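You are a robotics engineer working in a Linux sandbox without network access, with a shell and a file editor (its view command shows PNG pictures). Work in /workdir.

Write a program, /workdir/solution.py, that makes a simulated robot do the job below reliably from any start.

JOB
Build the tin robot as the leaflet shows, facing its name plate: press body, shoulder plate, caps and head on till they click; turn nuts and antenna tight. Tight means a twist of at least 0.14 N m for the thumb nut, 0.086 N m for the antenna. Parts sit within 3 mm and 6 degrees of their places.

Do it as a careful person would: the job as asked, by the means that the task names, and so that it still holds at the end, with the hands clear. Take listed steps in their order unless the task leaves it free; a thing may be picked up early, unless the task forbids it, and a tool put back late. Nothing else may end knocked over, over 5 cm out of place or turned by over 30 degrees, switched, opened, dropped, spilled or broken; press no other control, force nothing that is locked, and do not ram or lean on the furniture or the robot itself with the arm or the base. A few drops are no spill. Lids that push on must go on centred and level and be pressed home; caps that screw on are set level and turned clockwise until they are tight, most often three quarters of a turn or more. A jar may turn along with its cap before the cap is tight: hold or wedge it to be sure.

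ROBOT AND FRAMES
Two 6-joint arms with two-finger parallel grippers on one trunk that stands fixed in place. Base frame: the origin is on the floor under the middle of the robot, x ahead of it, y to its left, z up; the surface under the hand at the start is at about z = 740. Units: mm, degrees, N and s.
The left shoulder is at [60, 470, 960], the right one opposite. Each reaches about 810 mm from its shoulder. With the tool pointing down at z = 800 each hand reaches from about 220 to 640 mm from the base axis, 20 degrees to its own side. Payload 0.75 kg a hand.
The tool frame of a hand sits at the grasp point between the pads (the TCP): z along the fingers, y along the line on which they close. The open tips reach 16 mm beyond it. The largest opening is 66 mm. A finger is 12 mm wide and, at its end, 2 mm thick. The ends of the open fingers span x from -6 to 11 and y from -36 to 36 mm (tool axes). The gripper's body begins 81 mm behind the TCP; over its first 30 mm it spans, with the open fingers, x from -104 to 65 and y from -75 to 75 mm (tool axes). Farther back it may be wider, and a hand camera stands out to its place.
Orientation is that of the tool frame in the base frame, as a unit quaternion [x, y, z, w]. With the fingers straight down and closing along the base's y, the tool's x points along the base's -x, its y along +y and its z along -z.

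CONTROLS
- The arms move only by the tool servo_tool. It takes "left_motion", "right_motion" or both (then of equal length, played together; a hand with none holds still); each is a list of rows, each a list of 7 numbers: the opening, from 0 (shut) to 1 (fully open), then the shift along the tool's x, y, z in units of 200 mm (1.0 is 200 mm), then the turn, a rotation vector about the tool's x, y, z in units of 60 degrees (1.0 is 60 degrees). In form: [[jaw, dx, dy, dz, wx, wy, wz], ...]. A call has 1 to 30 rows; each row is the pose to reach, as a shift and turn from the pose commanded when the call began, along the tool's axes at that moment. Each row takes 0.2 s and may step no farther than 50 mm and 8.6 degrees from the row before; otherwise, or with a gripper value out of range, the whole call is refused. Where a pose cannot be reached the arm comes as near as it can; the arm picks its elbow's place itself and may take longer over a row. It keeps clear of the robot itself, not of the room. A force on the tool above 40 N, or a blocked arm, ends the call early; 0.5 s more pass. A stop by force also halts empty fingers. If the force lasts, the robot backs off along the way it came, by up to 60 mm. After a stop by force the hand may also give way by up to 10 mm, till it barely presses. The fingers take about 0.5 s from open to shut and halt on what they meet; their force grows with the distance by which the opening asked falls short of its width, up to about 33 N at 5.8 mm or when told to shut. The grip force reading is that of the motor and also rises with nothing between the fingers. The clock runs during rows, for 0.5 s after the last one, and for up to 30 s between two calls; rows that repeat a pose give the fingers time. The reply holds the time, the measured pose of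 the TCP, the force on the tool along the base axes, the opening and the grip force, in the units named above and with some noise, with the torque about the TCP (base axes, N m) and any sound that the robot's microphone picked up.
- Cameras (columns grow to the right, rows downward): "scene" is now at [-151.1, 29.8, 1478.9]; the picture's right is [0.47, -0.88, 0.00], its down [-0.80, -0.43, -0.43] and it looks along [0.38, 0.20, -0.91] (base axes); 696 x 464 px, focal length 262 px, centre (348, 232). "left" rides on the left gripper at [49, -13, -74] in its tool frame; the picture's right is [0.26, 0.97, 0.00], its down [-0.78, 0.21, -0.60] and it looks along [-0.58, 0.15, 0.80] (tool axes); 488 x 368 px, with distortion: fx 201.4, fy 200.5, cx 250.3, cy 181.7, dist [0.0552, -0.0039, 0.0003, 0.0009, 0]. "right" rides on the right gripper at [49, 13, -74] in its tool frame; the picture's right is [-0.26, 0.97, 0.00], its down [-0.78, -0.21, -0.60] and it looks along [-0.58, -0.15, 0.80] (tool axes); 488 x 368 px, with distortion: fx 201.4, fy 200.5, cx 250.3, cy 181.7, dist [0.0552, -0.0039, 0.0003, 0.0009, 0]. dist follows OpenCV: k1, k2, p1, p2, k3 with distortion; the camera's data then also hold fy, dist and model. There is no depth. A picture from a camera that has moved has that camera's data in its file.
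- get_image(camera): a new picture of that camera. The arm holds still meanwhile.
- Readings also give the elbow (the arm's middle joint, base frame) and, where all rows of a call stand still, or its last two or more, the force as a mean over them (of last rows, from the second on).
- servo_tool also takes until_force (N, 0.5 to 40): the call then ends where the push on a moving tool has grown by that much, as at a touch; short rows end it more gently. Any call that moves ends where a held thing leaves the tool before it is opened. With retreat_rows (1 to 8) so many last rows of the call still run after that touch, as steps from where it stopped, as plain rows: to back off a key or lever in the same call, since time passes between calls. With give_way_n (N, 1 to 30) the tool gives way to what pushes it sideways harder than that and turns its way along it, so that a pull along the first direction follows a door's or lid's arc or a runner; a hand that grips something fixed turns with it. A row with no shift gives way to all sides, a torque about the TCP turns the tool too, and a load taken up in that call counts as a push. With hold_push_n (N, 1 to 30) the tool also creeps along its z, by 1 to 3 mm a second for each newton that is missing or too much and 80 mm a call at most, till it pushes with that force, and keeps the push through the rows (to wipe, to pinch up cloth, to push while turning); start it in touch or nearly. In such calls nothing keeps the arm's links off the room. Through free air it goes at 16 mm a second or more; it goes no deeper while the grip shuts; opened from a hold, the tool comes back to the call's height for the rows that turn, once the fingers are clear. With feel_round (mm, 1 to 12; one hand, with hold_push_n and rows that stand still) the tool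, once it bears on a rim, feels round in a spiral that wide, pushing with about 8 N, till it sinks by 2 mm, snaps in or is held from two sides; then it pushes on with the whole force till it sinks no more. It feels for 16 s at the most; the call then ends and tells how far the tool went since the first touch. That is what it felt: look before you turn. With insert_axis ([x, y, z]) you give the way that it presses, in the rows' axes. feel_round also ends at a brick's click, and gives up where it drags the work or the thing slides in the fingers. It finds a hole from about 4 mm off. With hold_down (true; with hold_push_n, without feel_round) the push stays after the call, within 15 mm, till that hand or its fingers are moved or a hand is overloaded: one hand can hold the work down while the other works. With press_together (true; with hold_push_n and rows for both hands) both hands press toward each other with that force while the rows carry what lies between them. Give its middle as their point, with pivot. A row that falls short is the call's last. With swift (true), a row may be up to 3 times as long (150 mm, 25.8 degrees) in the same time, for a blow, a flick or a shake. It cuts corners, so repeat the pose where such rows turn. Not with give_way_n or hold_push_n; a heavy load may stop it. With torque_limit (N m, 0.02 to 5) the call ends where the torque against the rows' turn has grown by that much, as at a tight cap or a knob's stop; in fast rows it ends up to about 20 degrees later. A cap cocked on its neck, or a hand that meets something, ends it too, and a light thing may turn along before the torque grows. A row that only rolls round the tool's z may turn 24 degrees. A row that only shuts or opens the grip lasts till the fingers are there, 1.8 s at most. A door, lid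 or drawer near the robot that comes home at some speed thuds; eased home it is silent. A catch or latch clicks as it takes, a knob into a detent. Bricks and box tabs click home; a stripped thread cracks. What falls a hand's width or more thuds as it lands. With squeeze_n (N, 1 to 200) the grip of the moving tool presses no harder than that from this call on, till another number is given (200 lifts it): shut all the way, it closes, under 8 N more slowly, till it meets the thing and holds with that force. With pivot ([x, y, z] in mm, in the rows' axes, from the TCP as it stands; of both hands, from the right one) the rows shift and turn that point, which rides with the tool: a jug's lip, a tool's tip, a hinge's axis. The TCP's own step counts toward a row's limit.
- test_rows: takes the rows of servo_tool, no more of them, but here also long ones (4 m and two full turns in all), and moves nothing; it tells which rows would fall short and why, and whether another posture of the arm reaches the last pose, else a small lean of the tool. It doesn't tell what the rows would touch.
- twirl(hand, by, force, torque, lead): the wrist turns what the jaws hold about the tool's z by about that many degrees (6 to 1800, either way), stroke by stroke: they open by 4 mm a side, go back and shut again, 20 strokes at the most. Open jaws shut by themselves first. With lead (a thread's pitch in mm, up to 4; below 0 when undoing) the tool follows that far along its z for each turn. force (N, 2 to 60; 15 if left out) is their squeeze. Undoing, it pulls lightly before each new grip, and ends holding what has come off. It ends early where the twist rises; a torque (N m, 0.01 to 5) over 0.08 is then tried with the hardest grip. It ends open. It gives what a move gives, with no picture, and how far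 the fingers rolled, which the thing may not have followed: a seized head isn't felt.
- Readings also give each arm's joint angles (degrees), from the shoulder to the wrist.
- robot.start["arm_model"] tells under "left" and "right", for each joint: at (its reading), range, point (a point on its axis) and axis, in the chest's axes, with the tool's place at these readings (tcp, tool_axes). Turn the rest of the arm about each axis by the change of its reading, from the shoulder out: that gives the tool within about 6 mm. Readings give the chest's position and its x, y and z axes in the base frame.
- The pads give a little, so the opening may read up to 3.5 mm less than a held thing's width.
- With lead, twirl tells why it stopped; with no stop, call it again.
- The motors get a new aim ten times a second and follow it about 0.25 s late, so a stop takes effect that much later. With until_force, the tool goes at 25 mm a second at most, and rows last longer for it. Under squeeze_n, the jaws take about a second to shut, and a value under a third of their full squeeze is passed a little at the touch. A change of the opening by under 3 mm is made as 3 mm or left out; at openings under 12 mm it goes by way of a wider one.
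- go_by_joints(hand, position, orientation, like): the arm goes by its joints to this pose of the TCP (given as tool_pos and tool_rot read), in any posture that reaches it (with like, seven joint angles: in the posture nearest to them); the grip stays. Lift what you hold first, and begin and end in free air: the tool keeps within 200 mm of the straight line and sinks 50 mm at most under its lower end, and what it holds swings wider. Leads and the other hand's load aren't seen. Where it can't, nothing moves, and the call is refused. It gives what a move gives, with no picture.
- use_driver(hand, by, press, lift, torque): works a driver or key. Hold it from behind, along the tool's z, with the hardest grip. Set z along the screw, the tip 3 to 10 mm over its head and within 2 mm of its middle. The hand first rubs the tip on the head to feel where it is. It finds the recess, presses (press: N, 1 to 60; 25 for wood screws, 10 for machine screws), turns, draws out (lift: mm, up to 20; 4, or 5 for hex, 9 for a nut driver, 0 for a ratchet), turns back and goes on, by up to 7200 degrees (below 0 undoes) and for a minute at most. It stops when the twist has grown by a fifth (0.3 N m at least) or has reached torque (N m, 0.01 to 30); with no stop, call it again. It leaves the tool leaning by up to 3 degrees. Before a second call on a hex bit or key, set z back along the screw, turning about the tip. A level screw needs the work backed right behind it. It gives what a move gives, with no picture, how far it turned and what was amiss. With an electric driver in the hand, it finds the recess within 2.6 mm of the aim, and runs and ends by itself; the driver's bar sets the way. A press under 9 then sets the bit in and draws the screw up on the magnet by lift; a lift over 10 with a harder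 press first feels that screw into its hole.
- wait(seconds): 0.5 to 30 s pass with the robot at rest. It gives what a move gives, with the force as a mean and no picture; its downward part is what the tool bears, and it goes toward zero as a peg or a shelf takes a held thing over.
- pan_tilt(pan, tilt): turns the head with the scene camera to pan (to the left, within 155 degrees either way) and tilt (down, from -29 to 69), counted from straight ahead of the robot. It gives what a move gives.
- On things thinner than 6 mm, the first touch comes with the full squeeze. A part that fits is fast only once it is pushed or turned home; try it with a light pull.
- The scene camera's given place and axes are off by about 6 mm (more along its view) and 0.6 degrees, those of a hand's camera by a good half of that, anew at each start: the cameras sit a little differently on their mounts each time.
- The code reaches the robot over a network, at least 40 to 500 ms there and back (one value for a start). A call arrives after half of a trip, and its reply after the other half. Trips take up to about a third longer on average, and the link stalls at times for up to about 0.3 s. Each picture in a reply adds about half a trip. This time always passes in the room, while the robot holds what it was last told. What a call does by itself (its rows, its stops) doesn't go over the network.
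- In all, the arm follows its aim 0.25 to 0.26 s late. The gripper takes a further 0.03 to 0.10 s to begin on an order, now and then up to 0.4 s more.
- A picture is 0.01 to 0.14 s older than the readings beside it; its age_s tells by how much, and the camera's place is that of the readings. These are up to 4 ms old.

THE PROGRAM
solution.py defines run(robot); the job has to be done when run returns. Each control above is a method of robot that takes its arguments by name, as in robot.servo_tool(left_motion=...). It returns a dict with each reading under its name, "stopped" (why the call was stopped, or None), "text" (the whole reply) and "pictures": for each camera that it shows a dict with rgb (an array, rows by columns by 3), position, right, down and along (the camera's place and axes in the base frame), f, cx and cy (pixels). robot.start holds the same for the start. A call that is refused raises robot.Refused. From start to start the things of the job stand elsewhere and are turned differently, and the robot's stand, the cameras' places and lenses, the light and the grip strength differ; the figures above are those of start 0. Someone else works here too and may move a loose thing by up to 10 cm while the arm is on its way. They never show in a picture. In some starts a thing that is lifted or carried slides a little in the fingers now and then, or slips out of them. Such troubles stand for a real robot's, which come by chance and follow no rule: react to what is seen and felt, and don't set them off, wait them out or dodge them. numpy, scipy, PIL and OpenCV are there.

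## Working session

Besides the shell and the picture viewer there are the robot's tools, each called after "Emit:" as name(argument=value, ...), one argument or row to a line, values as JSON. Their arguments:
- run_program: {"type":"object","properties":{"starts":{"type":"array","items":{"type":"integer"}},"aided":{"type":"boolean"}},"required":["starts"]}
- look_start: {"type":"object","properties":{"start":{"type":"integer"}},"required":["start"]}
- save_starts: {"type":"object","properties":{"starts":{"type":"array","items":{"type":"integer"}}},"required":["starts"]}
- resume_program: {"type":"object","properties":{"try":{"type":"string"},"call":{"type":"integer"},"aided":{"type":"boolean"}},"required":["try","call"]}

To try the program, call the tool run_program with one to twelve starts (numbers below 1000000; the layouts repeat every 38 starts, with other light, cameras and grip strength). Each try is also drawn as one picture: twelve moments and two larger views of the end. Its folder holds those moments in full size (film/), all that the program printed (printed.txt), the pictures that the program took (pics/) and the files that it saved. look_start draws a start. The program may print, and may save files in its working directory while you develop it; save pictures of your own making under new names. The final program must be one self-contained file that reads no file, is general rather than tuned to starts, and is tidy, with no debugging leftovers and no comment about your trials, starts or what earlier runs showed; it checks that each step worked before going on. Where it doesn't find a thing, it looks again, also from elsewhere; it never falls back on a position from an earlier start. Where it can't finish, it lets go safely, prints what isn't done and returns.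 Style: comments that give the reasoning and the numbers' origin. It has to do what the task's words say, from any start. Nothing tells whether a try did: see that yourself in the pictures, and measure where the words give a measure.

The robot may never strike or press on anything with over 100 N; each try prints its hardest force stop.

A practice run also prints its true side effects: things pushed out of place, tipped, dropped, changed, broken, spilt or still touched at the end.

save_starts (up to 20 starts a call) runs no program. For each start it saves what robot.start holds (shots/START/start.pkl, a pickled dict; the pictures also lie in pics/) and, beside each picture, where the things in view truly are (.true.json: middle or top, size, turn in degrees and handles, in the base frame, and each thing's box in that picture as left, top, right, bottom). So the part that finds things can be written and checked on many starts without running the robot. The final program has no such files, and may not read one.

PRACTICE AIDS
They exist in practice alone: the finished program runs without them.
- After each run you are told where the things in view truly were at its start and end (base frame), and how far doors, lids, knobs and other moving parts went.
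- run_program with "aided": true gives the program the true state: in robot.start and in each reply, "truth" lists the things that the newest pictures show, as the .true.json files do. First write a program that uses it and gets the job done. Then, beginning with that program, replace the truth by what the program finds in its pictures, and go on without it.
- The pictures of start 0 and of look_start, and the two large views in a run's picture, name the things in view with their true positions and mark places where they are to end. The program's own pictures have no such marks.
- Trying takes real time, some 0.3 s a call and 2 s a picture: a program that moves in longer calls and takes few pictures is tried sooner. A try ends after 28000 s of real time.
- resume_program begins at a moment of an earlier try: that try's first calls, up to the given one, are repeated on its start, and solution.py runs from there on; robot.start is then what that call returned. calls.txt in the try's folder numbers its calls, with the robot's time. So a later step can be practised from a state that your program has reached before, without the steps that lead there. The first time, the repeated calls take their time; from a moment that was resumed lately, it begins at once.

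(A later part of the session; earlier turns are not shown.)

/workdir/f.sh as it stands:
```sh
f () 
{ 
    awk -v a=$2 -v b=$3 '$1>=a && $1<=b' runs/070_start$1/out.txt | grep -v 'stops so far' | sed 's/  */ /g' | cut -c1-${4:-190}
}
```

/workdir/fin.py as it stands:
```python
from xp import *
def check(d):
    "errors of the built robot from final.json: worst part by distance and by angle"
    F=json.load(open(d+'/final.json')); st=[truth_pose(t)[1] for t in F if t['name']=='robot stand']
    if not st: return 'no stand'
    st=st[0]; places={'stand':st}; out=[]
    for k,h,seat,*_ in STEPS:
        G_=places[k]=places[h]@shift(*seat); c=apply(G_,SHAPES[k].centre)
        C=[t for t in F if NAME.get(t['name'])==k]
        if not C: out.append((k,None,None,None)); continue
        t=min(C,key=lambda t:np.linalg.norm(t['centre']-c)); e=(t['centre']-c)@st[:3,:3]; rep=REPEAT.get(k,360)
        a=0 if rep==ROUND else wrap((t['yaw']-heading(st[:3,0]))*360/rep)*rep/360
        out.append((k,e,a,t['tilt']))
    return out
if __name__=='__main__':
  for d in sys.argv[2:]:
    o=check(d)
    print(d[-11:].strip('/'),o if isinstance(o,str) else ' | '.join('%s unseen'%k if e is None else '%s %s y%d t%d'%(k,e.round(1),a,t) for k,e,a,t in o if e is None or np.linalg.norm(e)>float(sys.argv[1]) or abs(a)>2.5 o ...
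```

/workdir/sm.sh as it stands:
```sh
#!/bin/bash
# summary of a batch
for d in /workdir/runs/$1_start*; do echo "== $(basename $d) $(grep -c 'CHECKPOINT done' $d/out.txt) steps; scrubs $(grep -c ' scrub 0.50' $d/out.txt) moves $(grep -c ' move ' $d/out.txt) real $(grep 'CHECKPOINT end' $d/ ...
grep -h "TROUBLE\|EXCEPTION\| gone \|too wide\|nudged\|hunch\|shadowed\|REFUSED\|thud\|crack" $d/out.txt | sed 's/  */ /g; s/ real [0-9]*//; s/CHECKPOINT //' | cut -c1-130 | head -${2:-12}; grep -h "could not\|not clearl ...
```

Emit:
run_program(
  starts=[160,161,162,164,177,181,183,189,152,171],
  aided=true,
)

```text
start 160: the program ran to its end; ended at 2153 s after 1171 calls; force stops 0; side effects: none; picture: runs/073_start160/film.png
truly, at the start (base frame, mm): robot stand middle [440.0, 47.0, 790.0], turned -178.0 degrees; robot foot middle [280.0, 247.0, 748.0], turned 2.0 degrees; robot leg middle [675.0, 343.0, 763.0], turned -72.0 degrees; robot foot middle [303.0, 498.0, 748.0], turned -178.0 degrees; robot leg middle [492.0, 156.0, 763.0], turned -93.0 degrees; hip plate middle [442.0, 355.0, 745.0], turned -169.0 degrees; spring motor middle [363.0, 233.0, 757.0], turned -15.0 degrees; chest panel middle [546.0, 376.0, 761.0], turned -93.0 degrees; winding key middle [543.0, 302.0, 763.0], turned -93.0 degrees; robot arm middle [426.0, -418.0, 748.0], turned -87.0 degrees; robot arm middle [344.0, -331.0, 748.0], turned 44.0 degrees; neck ring middle [306.0, 98.0, 745.0], turned -3.0 degrees; crown disc middle [418.0, -113.0, 745.0], turned -37.0 degrees; thumb nut middle [725.0, 387.0, 747.0], turned -173.0 degrees; thumb nut middle [598.0, 20.0, 747.0], turned 55.0 degrees; robot body middle [514.0, 499.0, 768.0], turned 151.0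 degrees
truly, at the end (base frame, mm): robot stand middle [432.0, 160.0, 790.0], turned -126.0 degrees; robot foot middle [415.0, 146.0, 764.0], turned -126.0 degrees; robot leg middle [424.0, 139.0, 795.0], turned 166.0 degrees; robot foot middle [441.0, 181.0, 764.0], turned -125.0 degrees; hip plate middle [438.0, 157.0, 823.0], turned 54.0 degrees; chest panel middle [421.0, 169.0, 869.0], turned -126.0 degrees; winding key middle [420.0, 125.0, 869.0], turned -127.0 degrees; robot arm middle [381.0, 135.0, 909.0], turned -127.0 degrees; robot arm middle [441.0, 218.0, 909.0], turned -126.0 degrees; neck ring middle [438.0, 157.0, 906.0], turned 70.0 degrees; crown disc middle [438.0, 156.0, 954.0], turned -60.0 degrees; robot body middle [438.0, 157.0, 859.0], turned -126.0 degrees; shoulder plate middle [438.0, 157.0, 907.0], turned -126.0 degrees; shoulder cap middle [408.0, 115.0, 925.0], turned -20.0 degrees; shoulder cap middle [467.0, 198.0, 925.0], turned -80.0 degrees; robot head middle [438.0, 156.0, 939.0], turned -124.0 degrees
Trouble: the left arm was stopped: stopped in row 4 (left hand): the held thing left the tool; the commanded pose is now the measured one.
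Trouble: the left arm was stopped: stopped in row 8 (left hand): the held thing left the tool; the commanded pose is now the measured one.
Trouble: the left arm was stopped: stopped in row 5 (left hand): the held thing left the tool; the commanded pose is now the measured one.
Trouble: the foot is not where it was.
Trouble: the left arm was stopped: stopped in row 4 (left hand): the held thing left the tool; the commanded pose is now the measured one.
Trouble: the right arm was stopped: stopped in row 4 (right hand): the held thing left the tool; the commanded pose is now the measured one.
Trouble: the right arm was stopped: stopped in row 1 (right hand): the held thing left the tool; the commanded pose is now the measured one.
The robot is built.

start 161: the program ran to its end; ended at 1739 s after 984 calls; force stops 0; side effects: none; picture: runs/073_start161/film.png
truly, at the start (base frame, mm): robot stand middle [424.0, 59.0, 790.0], turned -26.0 degrees; robot foot middle [448.0, -127.0, 748.0], turned -110.0 degrees; robot leg middle [475.0, 170.0, 763.0], turned 157.0 degrees; robot foot middle [273.0, 198.0, 748.0], turned -159.0 degrees; robot leg middle [420.0, 205.0, 763.0], turned -11.0 degrees; hip plate middle [386.0, 477.0, 745.0], turned 142.0 degrees; spring motor middle [617.0, 343.0, 757.0], turned 35.0 degrees; chest panel middle [548.0, 307.0, 761.0], turned -88.0 degrees; winding key middle [550.0, 233.0, 763.0], turned -88.0 degrees; robot arm middle [431.0, -278.0, 748.0], turned 126.0 degrees; robot arm middle [281.0, -264.0, 748.0], turned -134.0 degrees; neck ring middle [295.0, -419.0, 745.0], turned -125.0 degrees; crown disc middle [514.0, -333.0, 745.0], turned 144.0 degrees; thumb nut middle [597.0, -129.0, 747.0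], turned 155.0 degrees; thumb nut middle [482.0, 429.0, 747.0], turned 103.0 degrees; robot body middle [436.0, 315.0, 768.0], turned 24.0 degrees
truly, at the end (base frame, mm): robot stand middle [366.0, 246.0, 790.0], turned -51.0 degrees; robot foot middle [375.0, 225.0, 764.0], turned -51.0 degrees; robot leg middle [384.0, 232.0, 795.0], turned 73.0 degrees; robot foot middle [348.0, 259.0, 764.0], turned -52.0 degrees; robot leg middle [357.0, 267.0, 795.0], turned -59.0 degrees; hip plate middle [370.0, 249.0, 823.0], turned 128.0 degrees; chest panel middle [353.0, 236.0, 869.0], turned -52.0 degrees; robot arm middle [376.0, 188.0, 909.0], turned -52.0 degrees; robot arm middle [313.0, 269.0, 909.0], turned -52.0 degrees; crown disc middle [371.0, 249.0, 955.0], turned 155.0 degrees; robot body middle [370.0, 249.0, 859.0], turned -52.0 degrees; shoulder plate middle [370.0, 249.0, 907.0], turned -52.0 degrees; shoulder cap middle [339.0, 289.0, 925.0], turned 122.0 degrees; shoulder cap middle [402.0, 209.0, 925.0], turned 29.0 degrees; robot head middle [371.0, 249.0, 940.0], turned -51.0 degrees; antenna middle [371.0, 250.0, 983.0], turned -13.0 degrees
Trouble: the foot is not where it was.
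The robot is built.

start 162: the program ran to its end; ended at 1594 s after 980 calls; force stops 0; side effects: none; picture: runs/073_start162/film.png
truly, at the start (base frame, mm): robot stand middle [459.0, -52.0, 790.0], turned -91.0 degrees; robot foot middle [268.0, -74.0, 748.0], turned -170.0 degrees; robot leg middle [341.0, -223.0, 763.0], turned -147.0 degrees; robot foot middle [341.0, -29.0, 748.0], turned -137.0 degrees; robot leg middle [278.0, 341.0, 763.0], turned -67.0 degrees; hip plate middle [372.0, 140.0, 745.0], turned 125.0 degrees; spring motor middle [326.0, 414.0, 757.0], turned -7.0 degrees; chest panel middle [575.0, 269.0, 761.0], turned -97.0 degrees; winding key middle [565.0, 196.0, 763.0], turned -97.0 degrees; robot arm middle [567.0, -251.0, 748.0], turned -105.0 degrees; robot arm middle [425.0, -550.0, 748.0], turned -52.0 degrees; neck ring middle [498.0, 112.0, 745.0], turned -174.0 degrees; crown disc middle [571.0, -170.0, 745.0], turned -11.0 degrees; thumb nut middle [639.0, 374.0, 747.0], turned -89.0 degrees; thumb nut middle [342.0, 272.0, 747.0], turned 68.0 degrees; robot body middle [444.0, 276.0, 768.0], turned -140.0 degrees
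truly, at the end (base frame, mm): robot stand middle [375.0, 204.0, 790.0], turned -65.0 degrees; robot foot middle [379.0, 182.0, 764.0], turned -64.0 degrees; robot leg middle [389.0, 187.0, 795.0], turned -164.0 degrees; robot foot middle [360.0, 222.0, 764.0], turned -65.0 degrees; robot leg middle [371.0, 226.0, 795.0], turned -133.0 degrees; hip plate middle [380.0, 207.0, 823.0], turned 115.0 degrees; chest panel middle [361.0, 198.0, 869.0], turned -65.0 degrees; robot arm middle [328.0, 239.0, 909.0], turned -65.0 degrees; robot arm middle [373.0, 146.0, 909.0], turned -64.0 degrees; crown disc middle [381.0, 207.0, 955.0], turned -33.0 degrees; robot body middle [380.0, 207.0, 859.0], turned -65.0 degrees; shoulder plate middle [380.0, 207.0, 907.0], turned -64.0 degrees; shoulder cap middle [402.0, 161.0, 925.0], turned 64.0 degrees; shoulder cap middle [358.0, 253.0, 925.0], turned 5.0 degrees; robot head middle [381.0, 207.0, 940.0], turned -63.0 degrees; antenna middle [381.0, 208.0, 983.0], turned -95.0 degrees
The robot is built.

start 164: the program ran to its end; ended at 1870 s after 1016 calls; force stops 0; side effects: none; picture: runs/073_start164/film.png
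truly, at the start (base frame, mm): robot stand middle [420.0, -56.0, 790.0], turned -55.0 degrees; robot foot middle [580.0, 170.0, 748.0], turned -20.0 degrees; robot leg middle [636.0, 473.0, 763.0], turned 151.0 degrees; robot foot middle [342.0, 334.0, 748.0], turned -8.0 degrees; robot leg middle [603.0, 69.0, 763.0], turned 25.0 degrees; hip plate middle [414.0, 322.0, 745.0], turned -82.0 degrees; spring motor middle [325.0, 459.0, 757.0], turned -171.0 degrees; chest panel middle [602.0, 336.0, 761.0], turned -81.0 degrees; winding key middle [614.0, 263.0, 763.0], turned -81.0 degrees; robot arm middle [611.0, -18.0, 748.0], turned -166.0 degrees; robot arm middle [681.0, -219.0, 748.0], turned 136.0 degrees; neck ring middle [509.0, -265.0, 745.0], turned -66.0 degrees; crown disc middle [505.0, 156.0, 745.0], turned 159.0 degrees; thumb nut middle [618.0, 575.0, 747.0], turned -48.0 degrees; thumb nut middle [511.0, 80.0, 747.0], turned 173.0 degrees; robot body middle [333.0, 554.0, 768.0], turned -151.0 degrees
truly, at the end (base frame, mm): robot stand middle [355.0, 210.0, 790.0], turned -55.0 degrees; robot foot middle [363.0, 189.0, 764.0], turned -54.0 degrees; robot leg middle [348.0, 232.0, 795.0], turned 48.0 degrees; robot foot middle [338.0, 224.0, 764.0], turned -54.0 degrees; robot leg middle [373.0, 195.0, 795.0], turned 12.0 degrees; hip plate middle [360.0, 213.0, 823.0], turned -55.0 degrees; chest panel middle [343.0, 201.0, 869.0], turned -55.0 degrees; robot arm middle [303.0, 237.0, 909.0], turned -55.0 degrees; robot arm middle [362.0, 153.0, 909.0], turned -56.0 degrees; crown disc middle [360.0, 214.0, 955.0], turned 80.0 degrees; robot body middle [360.0, 213.0, 859.0], turned -55.0 degrees; shoulder plate middle [360.0, 213.0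, 907.0], turned -55.0 degrees; shoulder cap middle [331.0, 255.0, 925.0], turned -178.0 degrees; shoulder cap middle [389.0, 172.0, 925.0], turned 94.0 degrees; robot head middle [360.0, 214.0, 940.0], turned -54.0 degrees; antenna middle [360.0, 214.0, 983.0], turned -40.0 degrees
Trouble: the left arm was stopped: stopped in row 3 (left hand): the held thing left the tool; the commanded pose is now the measured one.
The robot is built.

start 177: the program ran to its end; ended at 1928 s after 1059 calls; force stops 0; side effects: none; picture: runs/073_start177/film.png
truly, at the start (base frame, mm): robot stand middle [414.0, -50.0, 790.0], turned -90.0 degrees; robot foot middle [597.0, 232.0, 748.0], turned 99.0 degrees; robot leg middle [301.0, 195.0, 763.0], turned 65.0 degrees; robot foot middle [253.0, -86.0, 748.0], turned -35.0 degrees; robot leg middle [528.0, -100.0, 763.0], turned 54.0 degrees; hip plate middle [303.0, 80.0, 745.0], turned 95.0 degrees; spring motor middle [218.0, 347.0, 757.0], turned -78.0 degrees; chest panel middle [491.0, 260.0, 761.0], turned -85.0 degrees; winding key middle [498.0, 186.0, 763.0], turned -85.0 degrees; robot arm middle [537.0, -279.0, 748.0], turned -2.0 degrees; robot arm middle [362.0, -575.0, 748.0], turned 33.0 degrees; neck ring middle [324.0, -88.0, 745.0], turned 65.0 degrees; crown disc middle [435.0, -282.0, 745.0], turned 175.0 degrees; thumb nut middle [421.0, 149.0, 747.0], turned -126.0 degrees; thumb nut middle [493.0, -175.0, 747.0], turned -146.0 degrees; robot body middle [400.0, 297.0, 768.0], turned -177.0 degrees
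truly, at the end (base frame, mm): robot stand middle [379.0, 229.0, 790.0], turned -88.0 degrees; robot foot middle [374.0, 206.0, 764.0], turned -88.0 degrees; robot leg middle [384.0, 251.0, 795.0], turned -21.0 degrees; robot foot middle [372.0, 250.0, 764.0], turned -88.0 degrees; robot leg middle [385.0, 207.0, 795.0], turned 9.0 degrees; hip plate middle [385.0, 229.0, 823.0], turned 92.0 degrees; chest panel middle [363.0, 227.0, 869.0], turned -88.0 degrees; winding key middle [390.0, 193.0, 869.0], turned -88.0 degrees; robot arm middle [350.0, 279.0, 909.0], turned -89.0 degrees; robot arm middle [353.0, 177.0, 909.0], turned -89.0 degrees; neck ring middle [385.0, 228.0, 906.0], turned 17.0 degrees; crown disc middle [385.0, 228.0, 955.0], turned -169.0 degrees; robot body middle [385.0, 229.0, 859.0], turned -88.0 degrees; shoulder plate middle [385.0, 229.0, 907.0], turned 91.0 degrees; shoulder cap middle [383.0, 280.0, 925.0], turned 141.0 degrees; shoulder cap middle [386.0, 178.0, 925.0], turned -153.0 degrees
Trouble: the foot is not where it was.
Trouble: the stand is not where it was.
The robot is built.

start 181: the program ran to its end; ended at 1639 s after 947 calls; force stops 0; side effects: none; picture: runs/073_start181/film.png
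truly, at the start (base frame, mm): robot stand middle [464.0, 150.0, 790.0], turned -90.0 degrees; robot foot middle [585.0, 175.0, 748.0], turned -171.0 degrees; robot leg middle [503.0, 18.0, 763.0], turned -114.0 degrees; robot foot middle [458.0, 504.0, 748.0], turned -52.0 degrees; robot leg middle [352.0, 353.0, 763.0], turned 122.0 degrees; hip plate middle [301.0, 537.0, 745.0], turned 123.0 degrees; spring motor middle [422.0, 385.0, 757.0], turned 95.0 degrees; chest panel middle [601.0, 459.0, 761.0], turned -119.0 degrees; winding key middle [565.0, 395.0, 763.0], turned -119.0 degrees; robot arm middle [362.0, 31.0, 748.0], turned -80.0 degrees; robot arm middle [312.0, -207.0, 748.0], turned 86.0 degrees; neck ring middle [380.0, 193.0, 745.0], turned 97.0 degrees; crown disc middle [286.0, -143.0, 745.0], turned -128.0 degrees; thumb nut middle [539.0, 253.0, 747.0], turned -119.0 degrees; thumb nut middle [255.0, 211.0, 747.0], turned -114.0 degrees; robot body middle [517.0, 615.0, 768.0], turned -152.0 degrees
truly, at the end (base frame, mm): robot stand middle [400.0, 235.0, 790.0], turned -52.0 degrees; robot foot middle [410.0, 214.0, 764.0], turned -52.0 degrees; robot leg middle [419.0, 221.0, 795.0], turned -164.0 degrees; robot foot middle [382.0, 248.0, 764.0], turned -52.0 degrees; robot leg middle [391.0, 256.0, 795.0], turned 78.0 degrees; hip plate middle [405.0, 238.0, 823.0], turned 128.0 degrees; chest panel middle [388.0, 225.0, 869.0], turned -52.0 degrees; robot arm middle [348.0, 258.0, 909.0], turned -52.0 degrees; robot arm middle [410.0, 177.0, 909.0], turned -52.0 degrees; crown disc middle [405.0, 239.0, 955.0], turned 180.0 degrees; robot body middle [405.0, 238.0, 859.0], turned -52.0 degrees; shoulder plate middle [405.0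, 238.0, 907.0], turned -52.0 degrees; shoulder cap middle [436.0, 198.0, 925.0], turned 9.0 degrees; shoulder cap middle [374.0, 278.0, 925.0], turned -59.0 degrees; robot head middle [405.0, 238.0, 940.0], turned -51.0 degrees; antenna middle [406.0, 239.0, 983.0], turned -28.0 degrees
Trouble: the foot is not where it was.
The robot is built.

start 183: the program ran to its end; ended at 2173 s after 1065 calls; force stops 0; side effects: none; picture: runs/073_start183/film.png
truly, at the start (base frame, mm): robot stand middle [474.0, 35.0, 790.0], turned -90.0 degrees; robot foot middle [383.0, 474.0, 748.0], turned 87.0 degrees; robot leg middle [373.0, 153.0, 763.0], turned 40.0 degrees; robot foot middle [592.0, 130.0, 748.0], turned -103.0 degrees; robot leg middle [521.0, 436.0, 763.0], turned -71.0 degrees; hip plate middle [308.0, 295.0, 745.0], turned -8.0 degrees; spring motor middle [388.0, 357.0, 757.0], turned -98.0 degrees; chest panel middle [587.0, 337.0, 761.0], turned -85.0 degrees; winding key middle [594.0, 264.0, 763.0], turned -85.0 degrees; robot arm middle [394.0, -212.0, 748.0], turned 96.0 degrees; robot arm middle [456.0, -318.0, 748.0], turned 43.0 degrees; neck ring middle [430.0, 202.0, 745.0], turned -153.0 degrees; crown disc middle [538.0, -190.0, 745.0], turned -27.0 degrees; thumb nut middle [572.0, -27.0, 747.0], turned -102.0 degrees; thumb nut middle [468.0, 142.0, 747.0], turned 138.0 degrees; robot body middle [351.0, 3.0, 768.0], turned -155.0 degrees
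truly, at the end (base frame, mm): robot stand middle [416.0, 192.0, 790.0], turned -61.0 degrees; robot foot middle [401.0, 209.0, 764.0], turned -62.0 degrees; robot leg middle [411.0, 214.0, 795.0], turned 50.0 degrees; robot foot middle [422.0, 170.0, 764.0], turned -61.0 degrees; robot leg middle [432.0, 176.0, 795.0], turned -158.0 degrees; hip plate middle [421.0, 196.0, 823.0], turned -62.0 degrees; chest panel middle [402.0, 185.0, 869.0], turned -62.0 degrees; robot arm middle [368.0, 225.0, 909.0], turned -61.0 degrees; robot arm middle [416.0, 135.0, 909.0], turned -62.0 degrees; crown disc middle [422.0, 196.0, 955.0], turned -8.0 degrees; robot body middle [421.0, 196.0, 859.0], turned -62.0 degrees; shoulder plate middle [421.0, 196.0, 907.0], turned 119.0 degrees; shoulder cap middle [397.0, 240.0, 925.0], turned 156.0 degrees; shoulder cap middle [446.0, 151.0, 925.0], turned -26.0 degrees; robot head middle [421.0, 196.0, 940.0], turned -60.0 degrees; antenna middle [422.0, 196.0, 983.0], turned -170.0 degrees
Trouble: a straight move is out of reach of the right arm.
Trouble: the right arm was stopped: stopped in row 7 (right hand): the held thing left the tool; the commanded pose is now the measured one.
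Trouble: the head is not seen in the fingers.
Trouble: the head is not where it was.
The robot is built.

start 189: the program ran to its end; ended at 1898 s after 916 calls; force stops 0; side effects: none; picture: runs/073_start189/film.png
truly, at the start (base frame, mm): robot stand middle [461.0, 229.0, 790.0], turned -164.0 degrees; robot foot middle [267.0, 122.0, 748.0], turned 137.0 degrees; robot leg middle [371.0, 443.0, 763.0], turned -91.0 degrees; robot foot middle [484.0, 564.0, 748.0], turned -7.0 degrees; robot leg middle [349.0, 266.0, 763.0], turned 73.0 degrees; hip plate middle [304.0, 452.0, 745.0], turned 79.0 degrees; spring motor middle [310.0, 319.0, 757.0], turned -92.0 degrees; chest panel middle [457.0, 465.0, 761.0], turned -85.0 degrees; winding key middle [463.0, 391.0, 763.0], turned -85.0 degrees; robot arm middle [522.0, -147.0, 748.0], turned -133.0 degrees; robot arm middle [516.0, -257.0, 748.0], turned -11.0 degrees; neck ring middle [423.0, -194.0, 745.0], turned 96.0 degrees; crown disc middle [622.0, -55.0, 745.0], turned -161.0 degrees; thumb nut middle [462.0, 31.0, 747.0], turned 113.0 degrees; thumb nut middle [435.0, 99.0, 747.0], turned 48.0 degrees; robot body middle [521.0, 664.0, 768.0], turned -17.0 degrees
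truly, at the end (base frame, mm): robot stand middle [459.0, 235.0, 790.0], turned -163.0 degrees; robot foot middle [478.0, 246.0, 764.0], turned -162.0 degrees; robot foot middle [436.0, 233.0, 764.0], turned -162.0 degrees; robot leg middle [440.0, 222.0, 795.0], turned -5.0 degrees; hip plate middle [461.0, 229.0, 823.0], turned 17.0 degrees; chest panel middle [455.0, 250.0, 869.0], turned -163.0 degrees; winding key middle [427.0, 215.0, 869.0], turned -163.0 degrees; robot arm middle [500.0, 276.0, 909.0], turned -163.0 degrees; robot arm middle [402.0, 246.0, 909.0], turned -163.0 degrees; crown disc middle [461.0, 229.0, 955.0], turned -98.0 degrees; robot body middle [461.0, 229.0, 859.0], turned -163.0 degrees; shoulder plate middle [461.0, 229.0, 907.0], turned -163.0 degrees; shoulder cap middle [412.0, 215.0, 925.0], turned 11.0 degrees; shoulder cap middle [509.0, 244.0, 925.0], turned -79.0 degrees; robot head middle [460.0, 229.0, 940.0], turned -161.0 degrees; antenna middle [460.0, 229.0, 983.0], turned 45.0 degrees
Trouble: the key is not seen in the fingers.
The robot is built.

start 152: the program ran to its end; ended at 1977 s after 1087 calls; force stops 0; side effects: none; picture: runs/073_start152/film.png
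truly, at the start (base frame, mm): robot stand middle [496.0, 127.0, 790.0], turned 49.0 degrees; robot foot middle [300.0, 320.0, 748.0], turned -51.0 degrees; robot leg middle [343.0, 3.0, 763.0], turned -14.0 degrees; robot foot middle [555.0, 260.0, 748.0], turned -166.0 degrees; robot leg middle [470.0, 261.0, 763.0], turned 135.0 degrees; hip plate middle [373.0, 565.0, 745.0], turned 111.0 degrees; spring motor middle [377.0, 466.0, 757.0], turned 111.0 degrees; chest panel middle [578.0, 450.0, 761.0], turned -87.0 degrees; winding key middle [582.0, 376.0, 763.0], turned -87.0 degrees; robot arm middle [412.0, -134.0, 748.0], turned 71.0 degrees; robot arm middle [283.0, -153.0, 748.0], turned 163.0 degrees; neck ring middle [313.0, -52.0, 745.0], turned -49.0 degrees; crown disc middle [562.0, -118.0, 745.0], turned 82.0 degrees; thumb nut middle [575.0, 559.0, 747.0], turned -66.0 degrees; thumb nut middle [534.0, 606.0, 747.0], turned 100.0 degrees; robot body middle [456.0, 381.0, 768.0], turned 177.0 degrees
truly, at the end (base frame, mm): robot stand middle [438.0, 209.0, 790.0], turned 87.0 degrees; robot foot middle [443.0, 186.0, 764.0], turned 87.0 degrees; robot leg middle [433.0, 231.0, 795.0], turned 3.0 degrees; robot foot middle [445.0, 231.0, 764.0], turned 86.0 degrees; robot leg middle [431.0, 187.0, 795.0], turned 49.0 degrees; hip plate middle [432.0, 209.0, 823.0], turned 86.0 degrees; winding key middle [432.0, 246.0, 869.0], turned 86.0 degrees; robot arm middle [469.0, 258.0, 909.0], turned 86.0 degrees; robot arm middle [463.0, 156.0, 909.0], turned 86.0 degrees; neck ring middle [433.0, 209.0, 906.0], turned -81.0 degrees; crown disc middle [433.0, 211.0, 955.0], turned 84.0 degrees; robot body middle [432.0, 209.0, 859.0], turned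 86.0 degrees; shoulder plate middle [432.0, 210.0, 907.0], turned -93.0 degrees; shoulder cap middle [436.0, 260.0, 925.0], turned -93.0 degrees; shoulder cap middle [429.0, 159.0, 925.0], turned 120.0 degrees; robot head middle [433.0, 210.0, 940.0], turned 88.0 degrees
Trouble: the leg is not where it was.
Trouble: the left arm was stopped: stopped in row 12 (left hand): the held thing left the tool; the commanded pose is now the measured one.
The robot is built.

start 171: the program ran to its end; ended at 1682 s after 990 calls; force stops 0; side effects: none; picture: runs/073_start171/film.png
truly, at the start (base frame, mm): robot stand middle [464.0, 100.0, 790.0], turned -90.0 degrees; robot foot middle [289.0, 192.0, 748.0], turned 59.0 degrees; robot leg middle [295.0, 547.0, 763.0], turned -142.0 degrees; robot foot middle [395.0, 236.0, 748.0], turned -149.0 degrees; robot leg middle [451.0, 384.0, 763.0], turned 87.0 degrees; hip plate middle [312.0, 351.0, 745.0], turned -58.0 degrees; spring motor middle [627.0, 468.0, 757.0], turned 79.0 degrees; chest panel middle [598.0, 313.0, 761.0], turned -94.0 degrees; winding key middle [593.0, 240.0, 763.0], turned -94.0 degrees; robot arm middle [631.0, -196.0, 748.0], turned 30.0 degrees; robot arm middle [420.0, -208.0, 748.0], turned 4.0 degrees; neck ring middle [527.0, -288.0, 745.0], turned 3.0 degrees; crown disc middle [321.0, -170.0, 745.0], turned 45.0 degrees; thumb nut middle [517.0, 401.0, 747.0], turned 121.0 degrees; thumb nut middle [512.0, 230.0, 747.0], turned -88.0 degrees; robot body middle [463.0, 529.0, 768.0], turned 102.0 degrees
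truly, at the end (base frame, mm): robot stand middle [412.0, 202.0, 790.0], turned -60.0 degrees; robot foot middle [396.0, 218.0, 764.0], turned -60.0 degrees; robot leg middle [406.0, 224.0, 795.0], turned 115.0 degrees; robot foot middle [418.0, 180.0, 764.0], turned -60.0 degrees; robot leg middle [428.0, 185.0, 795.0], turned 22.0 degrees; hip plate middle [417.0, 205.0, 823.0], turned -61.0 degrees; chest panel middle [399.0, 194.0, 869.0], turned -60.0 degrees; robot arm middle [413.0, 144.0, 909.0], turned -61.0 degrees; robot arm middle [363.0, 233.0, 909.0], turned -60.0 degrees; crown disc middle [417.0, 205.0, 955.0], turned 28.0 degrees; robot body middle [417.0, 205.0, 859.0], turned -60.0 degrees; shoulder plate middle [417.0, 205.0, 907.0], turned 120.0 degrees; shoulder cap middle [392.0, 249.0, 925.0], turned -129.0 degrees; shoulder cap middle [443.0, 160.0, 925.0], turned 31.0 degrees; robot head middle [417.0, 205.0, 940.0], turned -59.0 degrees; antenna middle [417.0, 205.0, 983.0], turned -49.0 degrees
Trouble: the foot is not where it was.
The robot is built.
```

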